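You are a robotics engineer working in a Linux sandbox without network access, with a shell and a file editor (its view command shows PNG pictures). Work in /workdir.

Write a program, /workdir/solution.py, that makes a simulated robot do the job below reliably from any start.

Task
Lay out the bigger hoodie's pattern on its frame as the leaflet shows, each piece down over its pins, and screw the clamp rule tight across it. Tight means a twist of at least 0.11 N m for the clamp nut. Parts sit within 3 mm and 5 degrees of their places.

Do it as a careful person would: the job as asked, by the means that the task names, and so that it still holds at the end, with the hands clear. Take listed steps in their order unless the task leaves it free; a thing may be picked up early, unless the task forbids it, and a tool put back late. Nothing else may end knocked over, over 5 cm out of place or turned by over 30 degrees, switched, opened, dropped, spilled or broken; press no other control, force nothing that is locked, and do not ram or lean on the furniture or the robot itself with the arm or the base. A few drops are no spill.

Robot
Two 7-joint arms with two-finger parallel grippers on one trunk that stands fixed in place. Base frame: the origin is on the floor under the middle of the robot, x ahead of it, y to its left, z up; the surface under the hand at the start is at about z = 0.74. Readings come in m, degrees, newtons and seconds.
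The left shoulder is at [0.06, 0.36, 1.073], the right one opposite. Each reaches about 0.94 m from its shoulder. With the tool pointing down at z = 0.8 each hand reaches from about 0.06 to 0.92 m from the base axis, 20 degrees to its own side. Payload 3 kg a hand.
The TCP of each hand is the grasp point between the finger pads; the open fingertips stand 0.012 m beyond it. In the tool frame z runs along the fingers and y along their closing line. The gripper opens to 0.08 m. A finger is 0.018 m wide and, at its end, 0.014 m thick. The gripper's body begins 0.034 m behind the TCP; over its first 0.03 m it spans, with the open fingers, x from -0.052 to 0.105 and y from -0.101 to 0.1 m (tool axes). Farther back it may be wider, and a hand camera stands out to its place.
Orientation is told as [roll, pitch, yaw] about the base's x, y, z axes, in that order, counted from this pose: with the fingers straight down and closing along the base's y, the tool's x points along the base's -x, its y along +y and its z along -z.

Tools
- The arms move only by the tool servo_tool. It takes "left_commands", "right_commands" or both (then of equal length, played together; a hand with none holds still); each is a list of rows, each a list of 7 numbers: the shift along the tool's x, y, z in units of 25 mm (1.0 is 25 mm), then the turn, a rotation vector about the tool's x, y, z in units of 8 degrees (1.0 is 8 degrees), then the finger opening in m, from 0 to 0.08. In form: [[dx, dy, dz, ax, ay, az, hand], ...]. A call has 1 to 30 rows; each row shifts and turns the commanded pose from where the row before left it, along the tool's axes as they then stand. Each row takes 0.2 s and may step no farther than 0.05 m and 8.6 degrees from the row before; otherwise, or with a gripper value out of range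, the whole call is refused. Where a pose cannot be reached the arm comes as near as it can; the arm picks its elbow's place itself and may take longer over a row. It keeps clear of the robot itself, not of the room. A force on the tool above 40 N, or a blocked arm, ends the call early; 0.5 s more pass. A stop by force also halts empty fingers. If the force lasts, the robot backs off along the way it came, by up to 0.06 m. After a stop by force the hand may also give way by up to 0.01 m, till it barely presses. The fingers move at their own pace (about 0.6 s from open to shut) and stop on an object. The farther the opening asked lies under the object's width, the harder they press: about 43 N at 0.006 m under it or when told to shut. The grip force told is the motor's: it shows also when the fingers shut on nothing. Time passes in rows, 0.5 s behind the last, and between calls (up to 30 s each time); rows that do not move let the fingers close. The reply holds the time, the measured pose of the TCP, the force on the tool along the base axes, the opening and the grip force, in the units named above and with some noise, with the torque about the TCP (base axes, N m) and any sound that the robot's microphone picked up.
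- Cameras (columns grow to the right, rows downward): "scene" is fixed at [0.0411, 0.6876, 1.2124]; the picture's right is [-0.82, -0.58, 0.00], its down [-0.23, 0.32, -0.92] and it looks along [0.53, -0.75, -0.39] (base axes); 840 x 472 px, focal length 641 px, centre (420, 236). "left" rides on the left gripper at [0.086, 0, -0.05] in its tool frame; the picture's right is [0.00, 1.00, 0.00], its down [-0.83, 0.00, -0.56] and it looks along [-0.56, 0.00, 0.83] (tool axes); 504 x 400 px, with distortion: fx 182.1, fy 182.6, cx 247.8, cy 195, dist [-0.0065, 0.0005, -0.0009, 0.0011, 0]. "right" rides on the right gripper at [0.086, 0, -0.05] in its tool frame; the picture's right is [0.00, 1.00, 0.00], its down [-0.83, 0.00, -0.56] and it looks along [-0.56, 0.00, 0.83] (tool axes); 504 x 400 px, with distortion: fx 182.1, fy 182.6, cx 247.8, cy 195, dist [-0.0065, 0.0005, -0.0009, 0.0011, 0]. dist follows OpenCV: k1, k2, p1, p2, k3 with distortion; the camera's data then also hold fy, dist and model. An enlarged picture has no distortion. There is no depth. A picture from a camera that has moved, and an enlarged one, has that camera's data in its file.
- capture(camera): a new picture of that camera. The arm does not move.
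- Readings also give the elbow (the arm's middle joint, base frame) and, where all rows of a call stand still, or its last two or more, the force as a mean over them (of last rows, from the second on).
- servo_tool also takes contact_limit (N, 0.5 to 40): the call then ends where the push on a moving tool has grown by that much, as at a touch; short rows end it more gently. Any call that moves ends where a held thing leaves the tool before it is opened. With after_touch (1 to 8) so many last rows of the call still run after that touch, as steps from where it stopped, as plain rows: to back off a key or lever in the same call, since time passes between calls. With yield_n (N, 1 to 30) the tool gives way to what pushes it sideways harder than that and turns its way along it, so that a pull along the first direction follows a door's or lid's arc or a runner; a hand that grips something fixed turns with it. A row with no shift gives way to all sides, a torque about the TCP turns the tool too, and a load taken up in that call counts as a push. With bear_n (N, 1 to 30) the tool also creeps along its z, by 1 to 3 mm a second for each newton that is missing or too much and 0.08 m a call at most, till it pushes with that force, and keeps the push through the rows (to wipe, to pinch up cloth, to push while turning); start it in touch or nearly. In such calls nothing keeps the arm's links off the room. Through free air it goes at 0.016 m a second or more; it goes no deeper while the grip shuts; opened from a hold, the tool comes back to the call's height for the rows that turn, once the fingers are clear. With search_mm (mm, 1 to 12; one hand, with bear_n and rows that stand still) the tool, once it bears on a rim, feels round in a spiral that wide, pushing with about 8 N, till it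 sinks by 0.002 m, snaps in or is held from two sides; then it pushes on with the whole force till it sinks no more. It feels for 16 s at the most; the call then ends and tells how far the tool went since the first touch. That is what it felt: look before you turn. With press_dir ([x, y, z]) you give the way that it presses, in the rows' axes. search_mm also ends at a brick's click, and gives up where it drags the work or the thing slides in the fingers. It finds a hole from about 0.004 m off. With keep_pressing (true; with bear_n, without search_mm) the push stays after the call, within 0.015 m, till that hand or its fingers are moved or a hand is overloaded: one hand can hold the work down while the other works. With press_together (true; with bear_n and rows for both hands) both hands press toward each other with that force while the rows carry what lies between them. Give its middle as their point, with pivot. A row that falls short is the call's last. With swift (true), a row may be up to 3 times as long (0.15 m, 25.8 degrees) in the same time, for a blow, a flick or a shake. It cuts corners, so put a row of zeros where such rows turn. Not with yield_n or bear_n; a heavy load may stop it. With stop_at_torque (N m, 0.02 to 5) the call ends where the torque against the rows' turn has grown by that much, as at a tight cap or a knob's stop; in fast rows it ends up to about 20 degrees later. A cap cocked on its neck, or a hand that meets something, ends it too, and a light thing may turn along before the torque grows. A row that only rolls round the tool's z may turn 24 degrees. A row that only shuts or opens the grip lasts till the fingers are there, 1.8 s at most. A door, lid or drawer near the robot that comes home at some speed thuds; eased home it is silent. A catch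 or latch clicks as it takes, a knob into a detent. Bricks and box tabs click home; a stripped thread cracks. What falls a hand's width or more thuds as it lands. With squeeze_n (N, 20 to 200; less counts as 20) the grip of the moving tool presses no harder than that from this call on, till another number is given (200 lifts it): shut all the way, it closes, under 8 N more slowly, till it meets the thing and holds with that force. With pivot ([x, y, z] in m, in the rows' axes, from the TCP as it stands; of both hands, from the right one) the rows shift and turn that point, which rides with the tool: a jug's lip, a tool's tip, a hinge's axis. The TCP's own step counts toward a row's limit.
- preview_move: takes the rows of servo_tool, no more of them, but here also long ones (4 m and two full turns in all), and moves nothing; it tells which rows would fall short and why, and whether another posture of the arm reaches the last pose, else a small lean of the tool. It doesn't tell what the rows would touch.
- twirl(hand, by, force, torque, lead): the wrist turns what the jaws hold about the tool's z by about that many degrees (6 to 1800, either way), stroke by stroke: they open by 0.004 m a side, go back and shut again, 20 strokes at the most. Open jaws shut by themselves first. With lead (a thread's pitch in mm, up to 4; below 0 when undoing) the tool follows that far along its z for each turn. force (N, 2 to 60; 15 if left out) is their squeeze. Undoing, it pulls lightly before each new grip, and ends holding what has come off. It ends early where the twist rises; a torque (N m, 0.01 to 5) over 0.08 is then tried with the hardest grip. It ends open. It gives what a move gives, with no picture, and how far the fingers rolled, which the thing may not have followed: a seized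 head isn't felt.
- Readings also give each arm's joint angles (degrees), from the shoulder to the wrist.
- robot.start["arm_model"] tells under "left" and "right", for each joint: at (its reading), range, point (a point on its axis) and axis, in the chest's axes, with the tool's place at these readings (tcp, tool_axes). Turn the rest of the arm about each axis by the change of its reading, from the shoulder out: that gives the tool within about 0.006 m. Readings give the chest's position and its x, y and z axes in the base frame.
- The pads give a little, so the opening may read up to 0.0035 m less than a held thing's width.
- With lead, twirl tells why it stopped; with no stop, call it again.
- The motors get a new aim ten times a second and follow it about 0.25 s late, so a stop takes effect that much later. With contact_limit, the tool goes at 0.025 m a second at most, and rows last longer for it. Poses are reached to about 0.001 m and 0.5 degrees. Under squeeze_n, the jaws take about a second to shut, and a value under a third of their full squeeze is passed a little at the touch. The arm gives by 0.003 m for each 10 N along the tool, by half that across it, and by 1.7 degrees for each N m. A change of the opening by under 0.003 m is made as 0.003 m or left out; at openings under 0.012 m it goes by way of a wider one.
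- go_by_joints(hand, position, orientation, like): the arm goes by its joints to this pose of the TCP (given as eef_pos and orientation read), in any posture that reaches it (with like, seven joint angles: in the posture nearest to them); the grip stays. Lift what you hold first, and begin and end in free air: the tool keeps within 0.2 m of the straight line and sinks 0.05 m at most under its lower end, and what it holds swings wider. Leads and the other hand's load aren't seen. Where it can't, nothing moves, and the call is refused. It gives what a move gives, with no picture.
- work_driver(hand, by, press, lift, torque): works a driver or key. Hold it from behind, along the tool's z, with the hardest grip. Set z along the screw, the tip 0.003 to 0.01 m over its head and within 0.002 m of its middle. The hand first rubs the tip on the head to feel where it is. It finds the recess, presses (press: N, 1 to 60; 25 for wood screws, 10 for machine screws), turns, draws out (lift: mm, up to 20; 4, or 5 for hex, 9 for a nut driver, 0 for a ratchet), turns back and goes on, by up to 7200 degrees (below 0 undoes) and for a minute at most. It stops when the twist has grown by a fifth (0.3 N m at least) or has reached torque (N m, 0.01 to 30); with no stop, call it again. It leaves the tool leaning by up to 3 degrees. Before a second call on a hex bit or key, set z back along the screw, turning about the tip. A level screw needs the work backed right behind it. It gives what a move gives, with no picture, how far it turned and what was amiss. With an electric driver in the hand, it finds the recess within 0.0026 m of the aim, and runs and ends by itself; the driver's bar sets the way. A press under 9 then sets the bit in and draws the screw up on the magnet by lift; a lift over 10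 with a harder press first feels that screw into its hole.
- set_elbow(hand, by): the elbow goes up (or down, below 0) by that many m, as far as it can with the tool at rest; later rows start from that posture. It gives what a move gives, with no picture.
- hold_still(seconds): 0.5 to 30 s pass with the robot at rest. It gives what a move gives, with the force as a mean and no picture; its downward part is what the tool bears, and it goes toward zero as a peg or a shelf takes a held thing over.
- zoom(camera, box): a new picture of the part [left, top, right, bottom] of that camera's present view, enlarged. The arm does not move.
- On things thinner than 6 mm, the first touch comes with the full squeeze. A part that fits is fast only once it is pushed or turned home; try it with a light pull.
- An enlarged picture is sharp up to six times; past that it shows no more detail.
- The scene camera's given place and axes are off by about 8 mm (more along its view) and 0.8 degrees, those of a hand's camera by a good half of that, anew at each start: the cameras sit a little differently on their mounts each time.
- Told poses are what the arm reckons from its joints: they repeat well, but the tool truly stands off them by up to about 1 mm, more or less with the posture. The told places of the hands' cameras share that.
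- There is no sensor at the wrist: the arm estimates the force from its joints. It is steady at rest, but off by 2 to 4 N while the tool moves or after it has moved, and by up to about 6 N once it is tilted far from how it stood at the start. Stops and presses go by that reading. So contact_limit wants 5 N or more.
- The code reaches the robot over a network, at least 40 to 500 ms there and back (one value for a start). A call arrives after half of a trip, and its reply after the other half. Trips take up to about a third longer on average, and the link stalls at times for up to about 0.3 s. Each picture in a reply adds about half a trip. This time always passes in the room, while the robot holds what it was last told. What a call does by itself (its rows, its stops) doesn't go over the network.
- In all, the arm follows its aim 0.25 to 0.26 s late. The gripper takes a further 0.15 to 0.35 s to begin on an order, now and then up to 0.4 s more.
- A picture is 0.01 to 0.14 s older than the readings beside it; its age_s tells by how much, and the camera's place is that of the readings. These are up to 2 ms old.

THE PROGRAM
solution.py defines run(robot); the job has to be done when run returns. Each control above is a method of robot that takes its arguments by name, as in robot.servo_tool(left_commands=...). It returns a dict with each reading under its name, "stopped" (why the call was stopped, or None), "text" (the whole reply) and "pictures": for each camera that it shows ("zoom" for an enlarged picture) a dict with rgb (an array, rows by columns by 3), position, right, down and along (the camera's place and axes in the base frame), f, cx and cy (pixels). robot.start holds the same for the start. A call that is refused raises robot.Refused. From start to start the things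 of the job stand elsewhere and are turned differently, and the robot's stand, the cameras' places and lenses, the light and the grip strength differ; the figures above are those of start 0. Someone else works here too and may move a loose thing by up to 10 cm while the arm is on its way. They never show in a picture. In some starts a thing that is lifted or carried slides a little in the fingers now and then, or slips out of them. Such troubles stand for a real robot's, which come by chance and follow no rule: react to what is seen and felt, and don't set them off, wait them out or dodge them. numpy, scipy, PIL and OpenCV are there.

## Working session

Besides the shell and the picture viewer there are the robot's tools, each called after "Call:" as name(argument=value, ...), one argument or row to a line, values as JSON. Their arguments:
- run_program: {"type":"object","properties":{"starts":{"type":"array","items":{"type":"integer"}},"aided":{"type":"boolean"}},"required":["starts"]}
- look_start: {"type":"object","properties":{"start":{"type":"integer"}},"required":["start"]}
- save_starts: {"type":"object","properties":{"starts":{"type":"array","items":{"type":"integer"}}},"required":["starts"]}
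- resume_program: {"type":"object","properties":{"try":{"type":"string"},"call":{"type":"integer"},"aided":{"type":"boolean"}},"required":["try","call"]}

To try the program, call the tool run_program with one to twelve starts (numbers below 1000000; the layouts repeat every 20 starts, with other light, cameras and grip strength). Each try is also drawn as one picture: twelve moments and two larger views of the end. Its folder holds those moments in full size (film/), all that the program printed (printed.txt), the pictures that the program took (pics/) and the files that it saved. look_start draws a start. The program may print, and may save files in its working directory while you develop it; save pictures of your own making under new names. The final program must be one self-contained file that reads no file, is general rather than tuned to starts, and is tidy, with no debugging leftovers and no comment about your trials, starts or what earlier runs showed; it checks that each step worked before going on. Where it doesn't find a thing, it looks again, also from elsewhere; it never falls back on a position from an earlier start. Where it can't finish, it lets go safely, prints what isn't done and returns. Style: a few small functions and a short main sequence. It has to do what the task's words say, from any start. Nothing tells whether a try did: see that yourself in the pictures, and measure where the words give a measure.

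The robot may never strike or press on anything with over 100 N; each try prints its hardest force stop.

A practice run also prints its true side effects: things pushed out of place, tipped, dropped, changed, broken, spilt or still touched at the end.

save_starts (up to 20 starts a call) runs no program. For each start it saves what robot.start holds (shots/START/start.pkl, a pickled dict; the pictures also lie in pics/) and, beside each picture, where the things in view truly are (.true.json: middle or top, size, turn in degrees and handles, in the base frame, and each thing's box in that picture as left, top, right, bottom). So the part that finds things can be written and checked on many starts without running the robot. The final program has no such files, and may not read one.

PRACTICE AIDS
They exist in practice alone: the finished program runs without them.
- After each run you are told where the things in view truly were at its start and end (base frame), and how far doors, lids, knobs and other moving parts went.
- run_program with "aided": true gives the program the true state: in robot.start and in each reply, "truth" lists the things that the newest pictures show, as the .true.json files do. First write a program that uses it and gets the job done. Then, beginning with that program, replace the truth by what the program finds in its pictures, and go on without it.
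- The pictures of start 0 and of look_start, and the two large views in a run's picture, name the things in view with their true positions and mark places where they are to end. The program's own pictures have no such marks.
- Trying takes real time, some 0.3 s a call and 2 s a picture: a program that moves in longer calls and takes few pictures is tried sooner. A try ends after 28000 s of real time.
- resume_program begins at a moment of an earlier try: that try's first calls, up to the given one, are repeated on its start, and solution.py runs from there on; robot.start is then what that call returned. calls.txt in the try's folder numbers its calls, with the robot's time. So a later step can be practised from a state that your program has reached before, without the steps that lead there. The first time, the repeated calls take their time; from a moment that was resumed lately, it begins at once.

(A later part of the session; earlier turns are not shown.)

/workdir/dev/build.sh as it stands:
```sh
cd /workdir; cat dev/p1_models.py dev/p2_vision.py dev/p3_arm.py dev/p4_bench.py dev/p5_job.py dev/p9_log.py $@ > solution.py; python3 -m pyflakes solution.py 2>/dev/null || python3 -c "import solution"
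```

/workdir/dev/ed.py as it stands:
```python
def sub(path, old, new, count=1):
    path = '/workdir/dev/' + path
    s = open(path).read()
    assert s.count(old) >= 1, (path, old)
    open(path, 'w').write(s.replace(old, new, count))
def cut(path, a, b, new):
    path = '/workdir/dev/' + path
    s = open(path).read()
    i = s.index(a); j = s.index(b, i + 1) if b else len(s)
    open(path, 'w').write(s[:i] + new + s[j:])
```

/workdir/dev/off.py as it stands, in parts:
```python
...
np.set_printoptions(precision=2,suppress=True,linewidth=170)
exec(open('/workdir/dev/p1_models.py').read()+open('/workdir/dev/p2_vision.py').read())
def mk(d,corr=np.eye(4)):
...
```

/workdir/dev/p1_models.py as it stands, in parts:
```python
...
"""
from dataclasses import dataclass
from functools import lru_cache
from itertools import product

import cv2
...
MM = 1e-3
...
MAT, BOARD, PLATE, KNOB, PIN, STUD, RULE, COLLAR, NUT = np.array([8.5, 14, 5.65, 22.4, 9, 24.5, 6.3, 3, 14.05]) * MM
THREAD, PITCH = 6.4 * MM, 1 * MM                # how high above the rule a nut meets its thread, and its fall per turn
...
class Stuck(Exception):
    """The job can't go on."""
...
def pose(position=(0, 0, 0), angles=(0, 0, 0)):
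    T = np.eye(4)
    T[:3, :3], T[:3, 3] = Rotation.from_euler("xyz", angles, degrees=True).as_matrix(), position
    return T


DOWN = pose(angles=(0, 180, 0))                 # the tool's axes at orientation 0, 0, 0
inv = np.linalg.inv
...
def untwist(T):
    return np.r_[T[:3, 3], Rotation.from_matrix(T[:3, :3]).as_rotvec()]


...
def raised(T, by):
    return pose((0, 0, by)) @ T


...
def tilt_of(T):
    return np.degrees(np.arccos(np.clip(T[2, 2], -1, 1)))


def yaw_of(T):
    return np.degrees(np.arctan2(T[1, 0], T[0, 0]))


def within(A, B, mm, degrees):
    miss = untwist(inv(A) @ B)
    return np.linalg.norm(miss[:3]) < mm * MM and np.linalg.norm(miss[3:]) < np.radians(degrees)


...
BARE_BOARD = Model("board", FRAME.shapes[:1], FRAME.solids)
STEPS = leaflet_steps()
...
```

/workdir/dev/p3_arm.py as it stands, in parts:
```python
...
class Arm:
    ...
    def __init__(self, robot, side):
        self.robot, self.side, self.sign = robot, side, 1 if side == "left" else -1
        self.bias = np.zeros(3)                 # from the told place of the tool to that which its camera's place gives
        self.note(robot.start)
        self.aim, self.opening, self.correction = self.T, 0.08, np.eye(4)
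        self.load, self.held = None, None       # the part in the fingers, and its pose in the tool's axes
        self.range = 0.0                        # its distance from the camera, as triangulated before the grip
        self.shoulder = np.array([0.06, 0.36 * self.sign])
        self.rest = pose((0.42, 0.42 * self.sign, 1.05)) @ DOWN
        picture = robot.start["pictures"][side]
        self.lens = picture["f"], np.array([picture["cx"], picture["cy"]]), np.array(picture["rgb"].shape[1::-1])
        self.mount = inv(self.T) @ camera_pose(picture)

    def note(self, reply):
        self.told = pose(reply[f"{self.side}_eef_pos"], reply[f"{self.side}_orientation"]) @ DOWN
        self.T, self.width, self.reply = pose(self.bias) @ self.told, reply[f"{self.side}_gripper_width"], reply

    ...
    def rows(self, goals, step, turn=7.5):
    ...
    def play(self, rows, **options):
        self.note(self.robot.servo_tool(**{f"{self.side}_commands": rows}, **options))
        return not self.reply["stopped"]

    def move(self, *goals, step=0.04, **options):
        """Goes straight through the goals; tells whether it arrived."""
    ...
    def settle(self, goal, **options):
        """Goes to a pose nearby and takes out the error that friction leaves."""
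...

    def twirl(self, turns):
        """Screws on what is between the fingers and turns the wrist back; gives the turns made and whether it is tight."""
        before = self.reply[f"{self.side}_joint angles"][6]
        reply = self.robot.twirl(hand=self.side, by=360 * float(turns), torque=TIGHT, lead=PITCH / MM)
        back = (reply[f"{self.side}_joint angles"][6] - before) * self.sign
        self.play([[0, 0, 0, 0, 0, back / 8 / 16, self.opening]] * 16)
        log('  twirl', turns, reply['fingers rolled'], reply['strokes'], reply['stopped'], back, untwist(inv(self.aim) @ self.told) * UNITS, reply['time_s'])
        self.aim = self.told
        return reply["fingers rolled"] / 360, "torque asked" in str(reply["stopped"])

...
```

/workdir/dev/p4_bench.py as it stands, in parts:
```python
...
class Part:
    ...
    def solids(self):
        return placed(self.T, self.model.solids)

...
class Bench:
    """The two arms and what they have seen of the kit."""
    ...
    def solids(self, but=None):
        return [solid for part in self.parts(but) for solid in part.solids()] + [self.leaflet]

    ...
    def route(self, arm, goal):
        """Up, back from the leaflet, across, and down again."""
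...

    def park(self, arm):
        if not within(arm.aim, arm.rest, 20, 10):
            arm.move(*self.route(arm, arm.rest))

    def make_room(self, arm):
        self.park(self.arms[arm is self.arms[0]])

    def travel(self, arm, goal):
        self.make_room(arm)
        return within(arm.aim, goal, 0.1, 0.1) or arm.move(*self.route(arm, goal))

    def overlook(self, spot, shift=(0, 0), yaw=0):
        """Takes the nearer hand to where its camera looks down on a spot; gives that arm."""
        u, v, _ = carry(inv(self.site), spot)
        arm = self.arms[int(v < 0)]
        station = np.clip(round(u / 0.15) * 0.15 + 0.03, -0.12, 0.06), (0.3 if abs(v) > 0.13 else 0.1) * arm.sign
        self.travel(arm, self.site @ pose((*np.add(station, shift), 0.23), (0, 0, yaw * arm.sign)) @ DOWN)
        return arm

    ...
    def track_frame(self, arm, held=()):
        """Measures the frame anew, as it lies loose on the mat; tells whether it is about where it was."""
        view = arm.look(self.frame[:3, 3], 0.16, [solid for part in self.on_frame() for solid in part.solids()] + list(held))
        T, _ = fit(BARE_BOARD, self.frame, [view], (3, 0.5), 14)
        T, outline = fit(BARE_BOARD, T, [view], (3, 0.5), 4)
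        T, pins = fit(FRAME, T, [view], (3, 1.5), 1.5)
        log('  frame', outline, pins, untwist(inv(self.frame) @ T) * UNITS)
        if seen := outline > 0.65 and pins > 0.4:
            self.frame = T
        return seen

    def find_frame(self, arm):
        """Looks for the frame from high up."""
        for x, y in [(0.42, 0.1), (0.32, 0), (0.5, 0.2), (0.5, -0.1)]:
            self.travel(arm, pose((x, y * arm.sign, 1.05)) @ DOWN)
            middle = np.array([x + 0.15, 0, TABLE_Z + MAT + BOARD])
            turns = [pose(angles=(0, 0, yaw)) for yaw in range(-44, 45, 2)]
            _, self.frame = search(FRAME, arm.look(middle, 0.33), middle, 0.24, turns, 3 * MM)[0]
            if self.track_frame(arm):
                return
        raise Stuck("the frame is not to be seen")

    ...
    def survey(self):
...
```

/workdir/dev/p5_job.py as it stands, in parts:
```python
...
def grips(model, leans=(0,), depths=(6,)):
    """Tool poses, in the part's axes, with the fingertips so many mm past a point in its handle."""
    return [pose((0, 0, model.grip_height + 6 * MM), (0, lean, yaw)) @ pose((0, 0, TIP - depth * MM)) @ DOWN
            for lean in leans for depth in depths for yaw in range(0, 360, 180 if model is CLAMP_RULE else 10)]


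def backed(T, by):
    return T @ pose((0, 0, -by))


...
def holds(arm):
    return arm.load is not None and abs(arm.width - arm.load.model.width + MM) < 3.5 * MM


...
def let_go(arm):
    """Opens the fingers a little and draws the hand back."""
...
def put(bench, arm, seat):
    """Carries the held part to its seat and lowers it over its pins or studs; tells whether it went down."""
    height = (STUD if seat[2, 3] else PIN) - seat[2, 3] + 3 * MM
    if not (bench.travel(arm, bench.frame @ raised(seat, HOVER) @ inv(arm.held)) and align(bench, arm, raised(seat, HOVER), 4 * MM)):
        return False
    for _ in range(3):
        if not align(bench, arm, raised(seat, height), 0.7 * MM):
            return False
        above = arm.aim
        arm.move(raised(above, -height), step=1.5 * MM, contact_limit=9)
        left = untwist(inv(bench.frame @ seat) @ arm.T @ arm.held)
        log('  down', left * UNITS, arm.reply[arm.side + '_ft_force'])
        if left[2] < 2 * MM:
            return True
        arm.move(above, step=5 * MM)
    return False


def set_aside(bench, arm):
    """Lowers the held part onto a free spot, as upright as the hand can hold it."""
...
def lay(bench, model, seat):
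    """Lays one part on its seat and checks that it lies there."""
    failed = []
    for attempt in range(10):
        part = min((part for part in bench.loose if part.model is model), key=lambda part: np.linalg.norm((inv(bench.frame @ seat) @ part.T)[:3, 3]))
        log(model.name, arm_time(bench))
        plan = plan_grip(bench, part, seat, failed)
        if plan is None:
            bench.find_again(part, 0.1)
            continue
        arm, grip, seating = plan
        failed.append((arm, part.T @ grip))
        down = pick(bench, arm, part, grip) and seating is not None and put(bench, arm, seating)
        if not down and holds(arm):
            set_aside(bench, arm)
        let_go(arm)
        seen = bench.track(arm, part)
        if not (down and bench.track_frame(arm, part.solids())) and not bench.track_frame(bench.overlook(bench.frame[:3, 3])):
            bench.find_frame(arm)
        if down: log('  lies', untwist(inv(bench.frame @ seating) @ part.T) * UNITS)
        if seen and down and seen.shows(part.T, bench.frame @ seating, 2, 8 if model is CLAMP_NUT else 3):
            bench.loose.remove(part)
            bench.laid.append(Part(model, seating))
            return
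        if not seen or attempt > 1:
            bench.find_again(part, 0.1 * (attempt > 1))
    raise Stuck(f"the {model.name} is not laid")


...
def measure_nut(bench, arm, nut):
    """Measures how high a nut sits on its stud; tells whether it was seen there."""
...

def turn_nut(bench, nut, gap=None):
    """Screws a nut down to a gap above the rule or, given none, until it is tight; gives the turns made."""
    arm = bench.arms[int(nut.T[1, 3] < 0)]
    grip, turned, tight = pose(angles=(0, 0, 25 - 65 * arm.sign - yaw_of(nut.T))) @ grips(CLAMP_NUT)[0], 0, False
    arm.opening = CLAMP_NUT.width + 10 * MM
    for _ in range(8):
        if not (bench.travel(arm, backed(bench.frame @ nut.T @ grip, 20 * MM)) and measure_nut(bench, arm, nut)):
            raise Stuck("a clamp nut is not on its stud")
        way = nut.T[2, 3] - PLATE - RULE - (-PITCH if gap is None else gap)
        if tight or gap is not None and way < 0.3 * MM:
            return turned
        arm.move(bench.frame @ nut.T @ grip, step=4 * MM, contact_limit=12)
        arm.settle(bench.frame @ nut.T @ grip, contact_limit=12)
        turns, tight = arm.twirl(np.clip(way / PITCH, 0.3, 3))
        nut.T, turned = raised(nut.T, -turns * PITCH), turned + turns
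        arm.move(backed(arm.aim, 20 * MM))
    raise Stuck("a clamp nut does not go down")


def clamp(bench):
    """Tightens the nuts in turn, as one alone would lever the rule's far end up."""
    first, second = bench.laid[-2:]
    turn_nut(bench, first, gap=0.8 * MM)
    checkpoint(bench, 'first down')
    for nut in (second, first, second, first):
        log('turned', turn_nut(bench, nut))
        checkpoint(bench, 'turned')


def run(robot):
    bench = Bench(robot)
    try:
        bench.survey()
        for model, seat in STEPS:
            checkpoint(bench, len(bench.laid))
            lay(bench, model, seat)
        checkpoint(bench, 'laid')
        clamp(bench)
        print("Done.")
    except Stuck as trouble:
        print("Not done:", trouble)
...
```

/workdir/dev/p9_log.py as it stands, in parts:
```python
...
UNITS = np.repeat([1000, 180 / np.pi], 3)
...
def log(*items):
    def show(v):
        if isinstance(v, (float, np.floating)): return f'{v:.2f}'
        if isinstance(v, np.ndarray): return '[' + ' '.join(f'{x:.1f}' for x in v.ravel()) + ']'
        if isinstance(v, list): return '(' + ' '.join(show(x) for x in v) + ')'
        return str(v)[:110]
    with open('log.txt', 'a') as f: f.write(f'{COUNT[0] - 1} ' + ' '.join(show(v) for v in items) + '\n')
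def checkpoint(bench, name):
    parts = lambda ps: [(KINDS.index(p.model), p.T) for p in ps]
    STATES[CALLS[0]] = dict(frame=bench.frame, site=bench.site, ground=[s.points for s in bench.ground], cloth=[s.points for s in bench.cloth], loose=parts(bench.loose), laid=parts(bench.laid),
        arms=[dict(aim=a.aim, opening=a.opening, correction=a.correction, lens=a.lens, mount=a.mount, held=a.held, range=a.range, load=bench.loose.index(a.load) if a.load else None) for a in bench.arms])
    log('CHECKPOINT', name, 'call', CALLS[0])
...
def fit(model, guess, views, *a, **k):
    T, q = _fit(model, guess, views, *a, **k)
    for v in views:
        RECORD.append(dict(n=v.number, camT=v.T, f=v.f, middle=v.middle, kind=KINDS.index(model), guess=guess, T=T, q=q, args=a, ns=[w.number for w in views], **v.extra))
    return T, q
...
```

```bash
cd /workdir/dev && python3 - <<'P'
from ed import *
cut('p4_bench.py', '        T, _ = fit(BARE_BOARD, self.frame', '    def find_frame', '''        level = pose(self.frame[:3, 3], (0, 0, yaw_of(self.frame)))
        guesses = [self.frame] + [fit(BARE_BOARD, level, [view], (3, 3, 3, 0.03, 0.03, 0.5), reach)[0] for reach in (6, 14)]
        T, quality = max((fit(FRAME, guess, [view], (3, 1.5), 3) for guess in guesses), key=lambda item: item[1])
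        log('  frame', 1.0, quality, untwist(inv(self.frame) @ T) * UNITS)
        if quality > 0.55:
            self.frame = T
        return quality > 0.55

''')
cut('p4_bench.py', '    def park(', '    def overlook', '''    def park(self, arm):
        if not (within(arm.aim, arm.rest, 20, 10) or arm.move(*self.route(arm, arm.rest))):
            arm.unwind()

    def make_room(self, arm):
        self.park(self.arms[arm is self.arms[0]])

    def travel(self, arm, goal):
        self.make_room(arm)
        if within(arm.aim, goal, 0.1, 0.1) or arm.move(*self.route(arm, goal)):
            return True
        if arm.load or arm.reply["stopped"]:
            return False
        self.park(arm)
        arm.unwind()
        return arm.move(*self.route(arm, goal))

''')
sub('p3_arm.py', '''    def twirl(self''', '''    def unwind(self):
        """Goes to rest by the joints, high above the bench, and so gets back the posture of the start."""
        self.move(raised(self.aim, max(self.rest[2, 3] - self.aim[2, 3], 0)))
        if self.told[2, 3] > self.rest[2, 3] - 0.1:
            with suppress(self.robot.Refused):
                self.note(self.robot.go_by_joints(hand=self.side, position=self.rest[:3, 3].tolist(), orientation=[0, 0, 0], like=self.posture))
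                self.aim = self.told
        log('  unwound', self.side, self.reply[self.side + '_joint angles'], self.told[:3, 3] / MM)

    def feel_down(self):
        """Bears down on the load and feels round for the pins."""
        self.play(self.rows([], 1) * 5, bear_n=12, search_mm=2.5)
        log('  felt', str(self.reply['stopped']), self.reply['time_s'], untwist(inv(self.aim) @ self.told) * UNITS)
        self.aim = self.told

    def twirl(self''')
sub('p3_arm.py', '''        picture = robot.start["pictures"][side]
''', '''        self.posture = list(robot.start[f"{side}_joint angles"])
        picture = robot.start["pictures"][side]
''')
sub('p1_models.py', 'from dataclasses import', 'from contextlib import suppress\nfrom dataclasses import')
sub('p1_models.py', 'from itertools import product\n', '')
cut('p5_job.py', '''        arm.move(raised(above, -height)''', '''        arm.move(above, step=5 * MM)''', '''        if not arm.move(raised(above, -height), step=1.5 * MM, contact_limit=9) and holds(arm) and above_seat() > MM:
            arm.feel_down()
        log('  down', untwist(inv(bench.frame @ seat) @ arm.T @ arm.held) * UNITS, arm.reply[arm.side + '_ft_force'])
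        if above_seat() < 2 * MM:
            return True
''')
sub('p5_job.py', '''    height = (STUD if seat[2, 3] else PIN)''', '''    def above_seat():
        return (inv(bench.frame @ seat) @ arm.T @ arm.held)[2, 3]

    height = (STUD if seat[2, 3] else PIN)''')
sub('p5_job.py', '''        if not (down and bench.track_frame(arm, part.solids())) and''', '''        if tilt_of(arm.T @ DOWN) > 20:
            bench.park(arm)
            arm.unwind()
        if not (down and bench.track_frame(arm, part.solids())) and''')
sub('p9_log.py', "held=a.held, range", "held=a.held, posture=a.posture, bias=a.bias, range")
P
cat > x_feel.py <<'P'

def go(bench):
    offsets = [(1.3, 0), (0, 1.8), (-1.6, 1.6), (0, -2.5), (2, 0), (-1.5, 0)]
    _align = align
    def biased(bench, arm, target, tolerance):
        off = offsets[len(bench.laid)] if tolerance < MM and len(bench.laid) not in seen else (0, 0)
        if tolerance < MM: seen.add(len(bench.laid))
        log('  offset', str(off))
        return _align(bench, arm, pose((off[0] * MM, off[1] * MM, 0)) @ target, tolerance)
    seen = set(); globals()['align'] = biased
    for model, seat in STEPS[:len(offsets)]:
        lay(bench, model, seat)
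    print(bench.arms[0].reply['text'][-100:])
P
cd ..; sh dev/resume.sh 022_start19 151 dev/x_feel.py
```

```text
(no output)
```

Call:
resume_program(
  try="022_start19",
  call=151,
)

```text
start 19: the program ran to its end; ended at 435 s after 196 calls; force stops 0; side effects: none; picture: runs/023_start19/film.png
truly, at the start (base frame, m): front piece middle [0.5, 0.265, 0.76], turned -86.0 degrees; front piece middle [0.68, -0.255, 0.76], turned -93.0 degrees; yoke piece middle [0.71, -0.34, 0.76], turned -78.0 degrees; yoke piece middle [0.62, 0.175, 0.76], turned -98.0 degrees; side panel middle [0.414, 0.191, 0.756], turned -179.0 degrees; side panel middle [0.478, -0.394, 0.76], turned 26.0 degrees; sleeve piece middle [0.51, -0.255, 0.76], turned -87.0 degrees; sleeve piece middle [0.63, 0.265, 0.76], turned -94.0 degrees; cuff piece middle [0.715, 0.353, 0.751], turned -14.0 degrees; cuff piece middle [0.585, -0.34, 0.76], turned -104.0 degrees; hood half middle [0.705, 0.185, 0.76], turned -75.0 degrees; hood half middle [0.595, -0.265, 0.76], turned -110.0 degrees; centre strip middle [0.5, -0.312, 0.76], turned -90.0 degrees; neck insert middle [0.647, -0.34, 0.76], turned -65.0 degrees; hood gusset middle [0.475, 0.168, 0.76], turned 37.0 degrees; hem band middle [0.476, -0.102, 0.76], turned -90.0 degrees
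truly, at the end (base frame, m): front piece middle [0.583, -0.075, 0.774], turned -90.0 degrees; front piece middle [0.582, -0.004, 0.774], turned -90.0 degrees; yoke piece middle [0.71, -0.34, 0.76], turned -78.0 degrees; yoke piece middle [0.62, 0.175, 0.76], turned -98.0 degrees; side panel middle [0.414, 0.191, 0.755], turned -180.0 degrees; side panel middle [0.478, -0.394, 0.76], turned 26.0 degrees; sleeve piece middle [0.51, -0.255, 0.76], turned -87.0 degrees; sleeve piece middle [0.63, 0.265, 0.76], turned -94.0 degrees; cuff piece middle [0.715, 0.353, 0.751], turned -14.0 degrees; cuff piece middle [0.585, -0.34, 0.76], turned -104.0 degrees; hood half middle [0.705, 0.185, 0.76], turned -75.0 degrees; hood half middle [0.7, -0.009, 0.774], turned -90.0 degrees; centre strip middle [0.582, -0.04, 0.774], turned -90.0 degrees; neck insert middle [0.651, -0.04, 0.774], turned -90.0 degrees; hood gusset middle [0.701, -0.04, 0.774], turned 90.0 degrees; hem band middle [0.476, -0.102, 0.76], turned -90.0 degrees
sition: [0.0, 0.0001, 1.0732]
chest axes: [[1.0, 0.0001, 0.0], [-0.0001, 1.0, 0.0], [0.0, 0.0, 1.0]]
```

```bash
cd /workdir; grep -v "track\|both\|width\|held \|plan\|offset (0, 0)\|miss" runs/023*/log.txt | awk '!/  frame/ || prev ~ /track|down/ {print} {prev=$0}' | cut -c1-200
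```

```text
-1 hood gusset 214.30
3   offset (1.3, 0)
5 move failed left stopped in row 6 (the force on the tool changed by a [0.6 0.3 -9.5 -0.0 0.1 -0.1] (-121.40 -67.10 138.30 68.70 45.50 58.50 12.50)
5   down [-0.8 0.1 -0.3 -0.1 0.5 0.3] (-1.30 -0.40 3.20)
7   frame 1.00 0.88 [0.2 -0.1 -0.1 0.0 -0.1 -0.0]
7   lies [-0.6 0.1 0.1 -0.1 0.6 0.3]
7 neck insert 240.90
11   offset (0, 1.8)
13 move failed right stopped in row 7 ( the force on the tool changed by  [-1.7 -0.7 -8.0 0.3 -0.3 0.1] (-3.20 50.50 35.60 97.50 -39.00 43.00 -8.80)
13   down [0.0 0.8 -0.9 -0.4 -0.0 -0.3] (0.20 -0.30 1.30)
15   frame 1.00 0.90 [0.2 -0.3 0.6 -0.0 -0.1 0.0]
15   lies [-0.2 0.5 -0.2 -0.1 0.4 0.1]
15 centre strip 280.60
19   offset (-1.6, 1.6)
27 move failed right stopped in row 6 ( the force on the tool changed by  [-0.1 0.8 -8.8 0.0 -0.0 -0.2] (4.60 37.80 27.50 114.70 -30.80 34.20 53.00)
27   down [0.3 0.4 -0.4 0.1 -0.3 -0.2] (-1.80 -0.30 1.40)
29   frame 1.00 0.89 [0.1 -0.3 0.2 0.0 0.0 -0.0]
29   lies [0.2 0.4 0.3 -0.1 -0.7 -0.0]
29 front 328.20
33   offset (0, -2.5)
35 move failed right stopped in row 6 ( the force on the tool changed by  [-0.7 -0.1 -9.0 -0.0 0.1 0.0] (2.70 43.40 33.00 107.50 -35.60 40.40 16.60)
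35   down [0.6 -0.2 -0.2 0.1 0.3 0.3] (-0.50 -0.60 0.10)
37   frame 1.00 0.91 [0.3 0.0 -0.0 -0.0 0.1 -0.0]
37   lies [-1.7 -1.3 2.0 -0.3 0.4 0.2]
37 front 366.30
41   offset (2, 0)
43 move failed left stopped in row 7 (the force on the tool changed by a [-0.4 0.4 -9.9 0.4 -0.2 -0.1] (7.50 52.80 38.10 94.20 -41.20 47.40 23.30)
43   down [0.8 0.2 0.0 -0.2 0.1 -0.5] (0.00 0.00 2.10)
45   frame 1.00 0.92 [0.1 0.1 0.1 -0.0 -0.0 0.0]
45   lies [-0.1 1.7 1.3 -1.3 0.7 -0.3]
45 hood half 402.80
49   offset (-1.5, 0)
53   down [-0.6 -1.0 0.4 -1.8 0.3 -0.4] (4.00 1.20 0.80)
55   frame 1.00 0.88 [0.1 -0.3 0.0 0.0 0.1 0.1]
55   lies [-0.6 -0.3 0.2 -0.4 0.5 0.1]
```

```bash
cd /workdir; grep -h "felt" runs/023*/log.txt | cut -c1-180 | head -3
cd dev && python3 - <<'P'
from ed import *
cut('p5_job.py', 'def turn_nut(', None, '''def turn_nut(bench, nut, gap=None):
    """Screws a nut down to a gap above the rule or, given none, until it is tight; gives the turns made."""
    arm = bench.arms[int(nut.T[1, 3] < 0)]
    arm.opening, yaw, turned, tight = CLAMP_NUT.width + 10 * MM, 25 - 65 * arm.sign, 0, False
    for _ in range(10):
        grip = pose(angles=(0, 0, yaw - yaw_of(nut.T))) @ grips(CLAMP_NUT)[0]
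        if not (bench.travel(arm, backed(bench.frame @ nut.T @ grip, 20 * MM)) and measure_nut(bench, arm, nut)):
            yaw -= 15 * arm.sign
            continue
        height = nut.T[2, 3] - PLATE - RULE
        if tight and height < 2 * MM or gap and height < gap + 0.3 * MM:
            return turned
        arm.move(bench.frame @ nut.T @ grip, step=4 * MM, contact_limit=12)
        arm.settle(bench.frame @ nut.T @ grip, contact_limit=12)
        turns, tight = arm.twirl(np.clip((height - (gap or -PITCH)) / PITCH, 0.3, 3))
        nut.T, turned = raised(nut.T, -turns * PITCH), turned + turns
        arm.move(backed(arm.aim, 20 * MM))
    raise Stuck("a clamp nut does not go down on its stud")


def clamp(bench):
    """Tightens the nuts in turn until they give no more; one alone would lever the rule's far end up."""
    first, second = bench.laid[-2:]
    turn_nut(bench, first, gap=0.8 * MM)
    turn_nut(bench, second)
    checkpoint(bench, 'second tight')
    if not any(turn_nut(bench, nut) < 0.1 for nut in (first, second) * 3):
        raise Stuck("the clamp nuts do not stay tight")
    checkpoint(bench, 'tight')


def withdraw(bench):
    """Puts down whatever a hand still holds and takes both hands clear."""
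    for arm in bench.arms:
        with suppress(bench.robot.Refused):
            if holds(arm):
                set_aside(bench, arm)
                let_go(arm)
            bench.park(arm)


def run(robot):
    bench = Bench(robot)
    try:
        bench.survey()
        for model, seat in STEPS:
            checkpoint(bench, len(bench.laid))
            lay(bench, model, seat)
        checkpoint(bench, 'laid')
        clamp(bench)
        print("Done: the pattern is laid out and the clamp rule is screwed tight.")
    except (Stuck, robot.Refused) as trouble:
        left = [f"lay the {model.name}" for model, _ in STEPS[len(bench.laid):]] + ["screw the clamp rule tight"]
        print(f"Stopped: {trouble}. Not done: {', '.join(left)}.")
    withdraw(bench)
''')
P
cd ..; sh dev/build.sh
```

```text
5   felt stopped in row 5 (left hand): it sank and bears again, or is held from two sides; the commanded pose is now th 237.90 [0.5 -0.1 8.2 -0.1 -0.2 -0.4]
13   felt stopped in row 5 (right hand): it sank and bears again, or is held from two sides; the commanded pose is now t 277.60 [1.0 -0.8 8.8 -0.1 0.1 0.0]
27   felt stopped in row 5 (right hand): it sank and bears again, or is held from two sides; the commanded pose is now t 325.10 [-1.6 -2.0 9.4 0.1 -0.1 0.5]
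```

Call:
run_program(
  starts=[9,2,3,4,5,6,7,10],
)

```text
start 9: the program ran to its end; ended at 1463 s after 921 calls; force stops 0; side effects: none; picture: runs/024_start9/film.png
truly, at the start (base frame, m): front piece middle [0.5, 0.265, 0.76], turned -86.0 degrees; front piece middle [0.68, -0.255, 0.76], turned -93.0 degrees; yoke piece middle [0.71, -0.34, 0.76], turned -78.0 degrees; yoke piece middle [0.62, 0.175, 0.76], turned -98.0 degrees; side panel middle [0.51, 0.195, 0.76], turned -93.0 degrees; side panel middle [0.463, -0.385, 0.76], turned 7.0 degrees; sleeve piece middle [0.51, -0.255, 0.76], turned -87.0 degrees; sleeve piece middle [0.63, 0.265, 0.76], turned -94.0 degrees; cuff piece middle [0.776, 0.341, 0.749], turned 168.0 degrees; cuff piece middle [0.585, -0.34, 0.76], turned -104.0 degrees; hood half middle [0.705, 0.185, 0.76], turned -75.0 degrees; hood half middle [0.595, -0.265, 0.76], turned -110.0 degrees; centre strip middle [0.5, -0.312, 0.76], turned -90.0 degrees; neck insert middle [0.647, -0.34, 0.76], turned -65.0 degrees; hood gusset middle [0.51, 0.15, 0.76], turned -85.0 degrees; hem band middle [0.476, -0.102, 0.76], turned -90.0 degrees
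truly, at the end (base frame, m): front piece middle [0.58, -0.076, 0.774], turned -90.0 degrees; front piece middle [0.581, -0.005, 0.774], turned -90.0 degrees; yoke piece middle [0.65, -0.076, 0.774], turned -90.0 degrees; yoke piece middle [0.65, -0.005, 0.774], turned -90.0 degrees; side panel middle [0.581, 0.031, 0.774], turned -90.0 degrees; side panel middle [0.58, -0.112, 0.774], turned -90.0 degrees; sleeve piece middle [0.604, -0.145, 0.774], turned -90.0 degrees; sleeve piece middle [0.604, 0.064, 0.774], turned -90.0 degrees; cuff piece middle [0.544, 0.065, 0.774], turned -89.0 degrees; cuff piece middle [0.544, -0.145, 0.774], turned -90.0 degrees; hood half middle [0.699, -0.072, 0.774], turned -90.0 degrees; hood half middle [0.699, -0.01, 0.774], turned -90.0 degrees; centre strip middle [0.58, -0.04, 0.774], turned -90.0 degrees; neck insert middle [0.65, -0.041, 0.774], turned -90.0 degrees; hood gusset middle [0.699, -0.041, 0.774], turned -90.0 degrees; hem band middle [0.523, -0.04, 0.774], turned -90.0 degrees
Done: the pattern is laid out and the clamp rule is screwed tight.

start 2: the program ran to its end; ended at 1518 s after 822 calls; force stops 0; side effects: none; picture: runs/024_start2/film.png
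truly, at the start (base frame, m): front piece middle [0.4, 0.215, 0.76], turned -86.0 degrees; front piece middle [0.58, -0.305, 0.76], turned -93.0 degrees; yoke piece middle [0.621, -0.379, 0.76], turned -5.0 degrees; yoke piece middle [0.52, 0.125, 0.76], turned -98.0 degrees; side panel middle [0.489, 0.346, 0.751], turned -25.0 degrees; side panel middle [0.582, -0.514, 0.751], turned -162.0 degrees; sleeve piece middle [0.41, -0.305, 0.76], turned -87.0 degrees; sleeve piece middle [0.53, 0.215, 0.76], turned -94.0 degrees; cuff piece middle [0.619, 0.248, 0.76], turned 22.0 degrees; cuff piece middle [0.485, -0.39, 0.76], turned -104.0 degrees; hood half middle [0.605, 0.135, 0.76], turned -75.0 degrees; hood half middle [0.495, -0.315, 0.76], turned -110.0 degrees; centre strip middle [0.4, -0.362, 0.76], turned -90.0 degrees; neck insert middle [0.547, -0.39, 0.76], turned -65.0 degrees; hood gusset middle [0.41, 0.1, 0.76], turned -85.0 degrees; hem band middle [0.376, -0.152, 0.76], turned -90.0 degrees
truly, at the end (base frame, m): front piece middle [0.481, -0.125, 0.774], turned -90.0 degrees; front piece middle [0.481, -0.054, 0.774], turned -90.0 degrees; yoke piece middle [0.551, -0.125, 0.774], turned -90.0 degrees; yoke piece middle [0.551, -0.054, 0.774], turned -90.0 degrees; side panel middle [0.481, -0.018, 0.774], turned -90.0 degrees; side panel middle [0.482, -0.161, 0.774], turned -90.0 degrees; sleeve piece middle [0.505, -0.194, 0.774], turned -90.0 degrees; sleeve piece middle [0.505, 0.015, 0.774], turned -90.0 degrees; cuff piece middle [0.444, 0.015, 0.774], turned -90.0 degrees; cuff piece middle [0.444, -0.194, 0.774], turned -90.0 degrees; hood half middle [0.6, -0.12, 0.774], turned -90.0 degrees; hood half middle [0.6, -0.058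, 0.774], turned -89.0 degrees; centre strip middle [0.481, -0.09, 0.774], turned -90.0 degrees; neck insert middle [0.55, -0.089, 0.774], turned -90.0 degrees; hood gusset middle [0.599, -0.089, 0.774], turned -90.0 degrees; hem band middle [0.424, -0.09, 0.774], turned -90.0 degrees
Done: the pattern is laid out and the clamp rule is screwed tight.

start 3: the program ran to its end; ended at 1348 s after 846 calls; force stops 0; side effects: none; picture: runs/024_start3/film.png
truly, at the start (base frame, m): front piece middle [0.45, 0.215, 0.76], turned -86.0 degrees; front piece middle [0.63, -0.305, 0.76], turned -93.0 degrees; yoke piece middle [0.66, -0.39, 0.76], turned -78.0 degrees; yoke piece middle [0.57, 0.125, 0.76], turned -98.0 degrees; side panel middle [0.46, 0.145, 0.76], turned -93.0 degrees; side panel middle [0.467, -0.499, 0.751], turned 131.0 degrees; sleeve piece middle [0.46, -0.305, 0.76], turned -87.0 degrees; sleeve piece middle [0.58, 0.215, 0.76], turned -94.0 degrees; cuff piece middle [0.722, 0.168, 0.76], turned -108.0 degrees; cuff piece middle [0.535, -0.39, 0.76], turned -104.0 degrees; hood half middle [0.655, 0.135, 0.76], turned -75.0 degrees; hood half middle [0.545, -0.315, 0.76], turned -110.0 degrees; centre strip middle [0.45, -0.362, 0.76], turned -90.0 degrees; neck insert middle [0.597, -0.39, 0.76], turned -65.0 degrees; hood gusset middle [0.492, 0.104, 0.76], turned 84.0 degrees; hem band middle [0.426, -0.152, 0.76], turned -90.0 degrees
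truly, at the end (base frame, m): front piece middle [0.531, -0.125, 0.774], turned -90.0 degrees; front piece middle [0.531, -0.055, 0.774], turned -90.0 degrees; yoke piece middle [0.601, -0.126, 0.774], turned -90.0 degrees; yoke piece middle [0.601, -0.055, 0.774], turned -90.0 degrees; side panel middle [0.531, -0.018, 0.774], turned -90.0 degrees; side panel middle [0.531, -0.161, 0.774], turned -90.0 degrees; sleeve piece middle [0.555, -0.195, 0.774], turned -90.0 degrees; sleeve piece middle [0.556, 0.015, 0.774], turned -90.0 degrees; cuff piece middle [0.495, 0.015, 0.774], turned -92.0 degrees; cuff piece middle [0.494, -0.195, 0.774], turned -90.0 degrees; hood half middle [0.65, -0.121, 0.774], turned -90.0 degrees; hood half middle [0.65, -0.059, 0.774], turned -90.0 degrees; centre strip middle [0.531, -0.09, 0.774], turned -90.0 degrees; neck insert middle [0.601, -0.09, 0.774], turned -90.0 degrees; hood gusset middle [0.65, -0.09, 0.774], turned 90.0 degrees; hem band middle [0.474, -0.09, 0.774], turned -90.0 degrees
Done: the pattern is laid out and the clamp rule is screwed tight.

start 4: the program ran to its end; ended at 1508 s after 838 calls; force stops 0; side effects: none; picture: runs/024_start4/film.png
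truly, at the start (base frame, m): front piece middle [0.45, 0.265, 0.76], turned -86.0 degrees; front piece middle [0.63, -0.255, 0.76], turned -93.0 degrees; yoke piece middle [0.66, -0.34, 0.76], turned -78.0 degrees; yoke piece middle [0.556, 0.165, 0.76], turned 12.0 degrees; side panel middle [0.46, 0.195, 0.76], turned -93.0 degrees; side panel middle [0.489, -0.463, 0.751], turned -36.0 degrees; sleeve piece middle [0.46, -0.255, 0.76], turned -87.0 degrees; sleeve piece middle [0.58, 0.265, 0.76], turned -94.0 degrees; cuff piece middle [0.746, 0.292, 0.76], turned -90.0 degrees; cuff piece middle [0.535, -0.34, 0.76], turned -104.0 degrees; hood half middle [0.655, 0.185, 0.76], turned -75.0 degrees; hood half middle [0.545, -0.265, 0.76], turned -110.0 degrees; centre strip middle [0.45, -0.312, 0.76], turned -90.0 degrees; neck insert middle [0.597, -0.34, 0.76], turned -65.0 degrees; hood gusset middle [0.46, 0.15, 0.76], turned -85.0 degrees; hem band middle [0.426, -0.102, 0.76], turned -90.0 degrees
truly, at the end (base frame, m): front piece middle [0.531, -0.075, 0.774], turned -90.0 degrees; front piece middle [0.531, -0.004, 0.774], turned -90.0 degrees; yoke piece middle [0.601, -0.075, 0.774], turned -90.0 degrees; yoke piece middle [0.601, -0.004, 0.774], turned -89.0 degrees; side panel middle [0.531, 0.032, 0.774], turned -90.0 degrees; side panel middle [0.532, -0.111, 0.774], turned -90.0 degrees; sleeve piece middle [0.556, -0.144, 0.774], turned -90.0 degrees; sleeve piece middle [0.555, 0.065, 0.774], turned -90.0 degrees; cuff piece middle [0.494, 0.065, 0.774], turned -90.0 degrees; cuff piece middle [0.495, -0.145, 0.774], turned -90.0 degrees; hood half middle [0.65, -0.07, 0.774], turned -90.0 degrees; hood half middle [0.65, -0.008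, 0.774], turned -89.0 degrees; centre strip middle [0.531, -0.04, 0.774], turned -89.0 degrees; neck insert middle [0.601, -0.04, 0.774], turned -90.0 degrees; hood gusset middle [0.65, -0.039, 0.774], turned -90.0 degrees; hem band middle [0.474, -0.04, 0.774], turned -90.0 degrees
Done: the pattern is laid out and the clamp rule is screwed tight.

start 5: the program ran to its end; ended at 945 s after 1197 calls; force stops 0; side effects: none; picture: runs/024_start5/film.png
truly, at the start (base frame, m): front piece middle [0.35, 0.265, 0.76], turned -86.0 degrees; front piece middle [0.53, -0.255, 0.76], turned -93.0 degrees; yoke piece middle [0.56, -0.34, 0.76], turned -78.0 degrees; yoke piece middle [0.47, 0.175, 0.76], turned -98.0 degrees; side panel middle [0.36, 0.195, 0.76], turned -93.0 degrees; side panel middle [0.423, -0.467, 0.751], turned -111.0 degrees; sleeve piece middle [0.36, -0.255, 0.76], turned -87.0 degrees; sleeve piece middle [0.48, 0.265, 0.76], turned -94.0 degrees; cuff piece middle [0.583, 0.384, 0.751], turned -179.0 degrees; cuff piece middle [0.435, -0.34, 0.76], turned -104.0 degrees; hood half middle [0.555, 0.185, 0.76], turned -75.0 degrees; hood half middle [0.445, -0.265, 0.76], turned -110.0 degrees; centre strip middle [0.35, -0.312, 0.76], turned -90.0 degrees; neck insert middle [0.497, -0.34, 0.76], turned -65.0 degrees; hood gusset middle [0.386, 0.149, 0.76], turned 71.0 degrees; hem band middle [0.326, -0.102, 0.76], turned -90.0 degrees
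truly, at the end (base frame, m): front piece middle [0.432, -0.076, 0.774], turned -90.0 degrees; front piece middle [0.432, -0.005, 0.774], turned -90.0 degrees; yoke piece middle [0.501, -0.075, 0.774], turned -90.0 degrees; yoke piece middle [0.502, -0.005, 0.774], turned -90.0 degrees; side panel middle [0.432, 0.031, 0.774], turned -90.0 degrees; side panel middle [0.432, -0.111, 0.774], turned -90.0 degrees; sleeve piece middle [0.456, -0.145, 0.774], turned -90.0 degrees; sleeve piece middle [0.456, 0.064, 0.774], turned -91.0 degrees; cuff piece middle [0.395, 0.065, 0.774], turned 90.0 degrees; cuff piece middle [0.395, -0.145, 0.774], turned -90.0 degrees; hood half middle [0.55, -0.071, 0.774], turned -90.0 degrees; hood half middle [0.55, -0.009, 0.774], turned -90.0 degrees; centre strip middle [0.432, -0.04, 0.774], turned -90.0 degrees; neck insert middle [0.501, -0.04, 0.774], turned -90.0 degrees; hood gusset middle [0.551, -0.04, 0.774], turned 90.0 degrees; hem band middle [0.375, -0.04, 0.774], turned -90.0 degrees
Stopped: the clamp nut is not laid. Not done: lay the clamp nut, lay the clamp nut, screw the clamp rule tight.

start 6: the program ran to its end; ended at 1429 s after 845 calls; force stops 0; side effects: none; picture: runs/024_start6/film.png
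truly, at the start (base frame, m): front piece middle [0.35, 0.265, 0.76], turned -86.0 degrees; front piece middle [0.53, -0.255, 0.76], turned -93.0 degrees; yoke piece middle [0.56, -0.34, 0.76], turned -78.0 degrees; yoke piece middle [0.47, 0.175, 0.76], turned -98.0 degrees; side panel middle [0.477, 0.381, 0.751], turned 98.0 degrees; side panel middle [0.318, -0.443, 0.751], turned -48.0 degrees; sleeve piece middle [0.36, -0.255, 0.76], turned -87.0 degrees; sleeve piece middle [0.48, 0.265, 0.76], turned -94.0 degrees; cuff piece middle [0.626, 0.239, 0.76], turned 61.0 degrees; cuff piece middle [0.435, -0.34, 0.76], turned -104.0 degrees; hood half middle [0.555, 0.185, 0.76], turned -75.0 degrees; hood half middle [0.445, -0.265, 0.76], turned -110.0 degrees; centre strip middle [0.35, -0.312, 0.76], turned -90.0 degrees; neck insert middle [0.497, -0.34, 0.76], turned -65.0 degrees; hood gusset middle [0.328, 0.048, 0.76], turned -165.0 degrees; hem band middle [0.326, -0.102, 0.76], turned -90.0 degrees
truly, at the end (base frame, m): front piece middle [0.43, -0.077, 0.774], turned -90.0 degrees; front piece middle [0.43, -0.006, 0.774], turned -91.0 degrees; yoke piece middle [0.499, -0.077, 0.774], turned -90.0 degrees; yoke piece middle [0.499, -0.007, 0.774], turned -90.0 degrees; side panel middle [0.43, 0.03, 0.774], turned -91.0 degrees; side panel middle [0.43, -0.113, 0.774], turned -90.0 degrees; sleeve piece middle [0.453, -0.146, 0.774], turned -90.0 degrees; sleeve piece middle [0.455, 0.063, 0.774], turned -90.0 degrees; cuff piece middle [0.394, 0.064, 0.774], turned 90.0 degrees; cuff piece middle [0.392, -0.146, 0.774], turned -90.0 degrees; hood half middle [0.548, -0.073, 0.774], turned -90.0 degrees; hood half middle [0.549, -0.011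, 0.774], turned -90.0 degrees; centre strip middle [0.43, -0.041, 0.774], turned -90.0 degrees; neck insert middle [0.499, -0.042, 0.774], turned -90.0 degrees; hood gusset middle [0.548, -0.042, 0.774], turned 90.0 degrees; hem band middle [0.373, -0.041, 0.774], turned -90.0 degrees
Done: the pattern is laid out and the clamp rule is screwed tight.

start 7: the program ran to its end; ended at 1434 s after 845 calls; force stops 1, the hardest at 48 N; side effects: none; picture: runs/024_start7/film.png
truly, at the start (base frame, m): front piece middle [0.45, 0.315, 0.76], turned -86.0 degrees; front piece middle [0.63, -0.205, 0.76], turned -93.0 degrees; yoke piece middle [0.66, -0.29, 0.76], turned -78.0 degrees; yoke piece middle [0.57, 0.225, 0.76], turned -98.0 degrees; side panel middle [0.585, 0.44, 0.751], turned 22.0 degrees; side panel middle [0.664, -0.403, 0.751], turned 39.0 degrees; sleeve piece middle [0.46, -0.205, 0.76], turned -87.0 degrees; sleeve piece middle [0.58, 0.315, 0.76], turned -94.0 degrees; cuff piece middle [0.75, 0.352, 0.76], turned 129.0 degrees; cuff piece middle [0.535, -0.29, 0.76], turned -104.0 degrees; hood half middle [0.641, 0.215, 0.76], turned -147.0 degrees; hood half middle [0.545, -0.215, 0.76], turned -110.0 degrees; centre strip middle [0.45, -0.262, 0.76], turned -90.0 degrees; neck insert middle [0.597, -0.29, 0.76], turned -65.0 degrees; hood gusset middle [0.46, 0.2, 0.76], turned -85.0 degrees; hem band middle [0.426, -0.052, 0.76], turned -90.0 degrees
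truly, at the end (base frame, m): front piece middle [0.53, -0.026, 0.774], turned -90.0 degrees; front piece middle [0.53, 0.046, 0.774], turned -90.0 degrees; yoke piece middle [0.6, -0.026, 0.774], turned -91.0 degrees; yoke piece middle [0.6, 0.045, 0.774], turned -90.0 degrees; side panel middle [0.531, 0.081, 0.774], turned -91.0 degrees; side panel middle [0.53, -0.061, 0.774], turned -90.0 degrees; sleeve piece middle [0.554, -0.095, 0.774], turned -90.0 degrees; sleeve piece middle [0.555, 0.114, 0.774], turned -91.0 degrees; cuff piece middle [0.494, 0.115, 0.774], turned 89.0 degrees; cuff piece middle [0.492, -0.095, 0.774], turned -90.0 degrees; hood half middle [0.649, -0.022, 0.774], turned -90.0 degrees; hood half middle [0.649, 0.04, 0.774], turned -90.0 degrees; centre strip middle [0.53, 0.01, 0.774], turned -90.0 degrees; neck insert middle [0.6, 0.009, 0.774], turned -90.0 degrees; hood gusset middle [0.649, 0.009, 0.774], turned -90.0 degrees; hem band middle [0.473, 0.01, 0.774], turned -90.0 degrees
Done: the pattern is laid out and the clamp rule is screwed tight.

start 10: the program ran to its end; ended at 1265 s after 811 calls; force stops 0; side effects: none; picture: runs/024_start10/film.png
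truly, at the start (base frame, m): front piece middle [0.5, 0.215, 0.76], turned -86.0 degrees; front piece middle [0.68, -0.305, 0.76], turned -93.0 degrees; yoke piece middle [0.71, -0.39, 0.76], turned -78.0 degrees; yoke piece middle [0.62, 0.125, 0.76], turned -98.0 degrees; side panel middle [0.635, 0.356, 0.751], turned -96.0 degrees; side panel middle [0.548, -0.484, 0.756], turned -164.0 degrees; sleeve piece middle [0.51, -0.305, 0.76], turned -87.0 degrees; sleeve piece middle [0.63, 0.215, 0.76], turned -94.0 degrees; cuff piece middle [0.674, 0.283, 0.751], turned 163.0 degrees; cuff piece middle [0.585, -0.39, 0.76], turned -104.0 degrees; hood half middle [0.705, 0.135, 0.76], turned -75.0 degrees; hood half middle [0.595, -0.315, 0.76], turned -110.0 degrees; centre strip middle [0.5, -0.362, 0.76], turned -90.0 degrees; neck insert middle [0.647, -0.39, 0.76], turned -65.0 degrees; hood gusset middle [0.51, 0.1, 0.76], turned -85.0 degrees; hem band middle [0.476, -0.152, 0.76], turned -90.0 degrees
truly, at the end (base frame, m): front piece middle [0.581, -0.126, 0.774], turned -90.0 degrees; front piece middle [0.581, -0.055, 0.774], turned -90.0 degrees; yoke piece middle [0.65, -0.125, 0.774], turned -90.0 degrees; yoke piece middle [0.651, -0.055, 0.774], turned -90.0 degrees; side panel middle [0.581, -0.019, 0.774], turned -90.0 degrees; side panel middle [0.581, -0.161, 0.774], turned -90.0 degrees; sleeve piece middle [0.605, -0.195, 0.774], turned -90.0 degrees; sleeve piece middle [0.605, 0.014, 0.774], turned -90.0 degrees; cuff piece middle [0.544, 0.015, 0.774], turned -91.0 degrees; cuff piece middle [0.544, -0.195, 0.774], turned -89.0 degrees; hood half middle [0.7, -0.121, 0.774], turned -90.0 degrees; hood half middle [0.7, -0.059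, 0.774], turned -90.0 degrees; centre strip middle [0.581, -0.09, 0.774], turned -90.0 degrees; neck insert middle [0.651, -0.09, 0.774], turned -90.0 degrees; hood gusset middle [0.7, -0.09, 0.774], turned -90.0 degrees; hem band middle [0.524, -0.09, 0.774], turned -90.0 degrees
Done: the pattern is laid out and the clamp rule is screwed tight.
```

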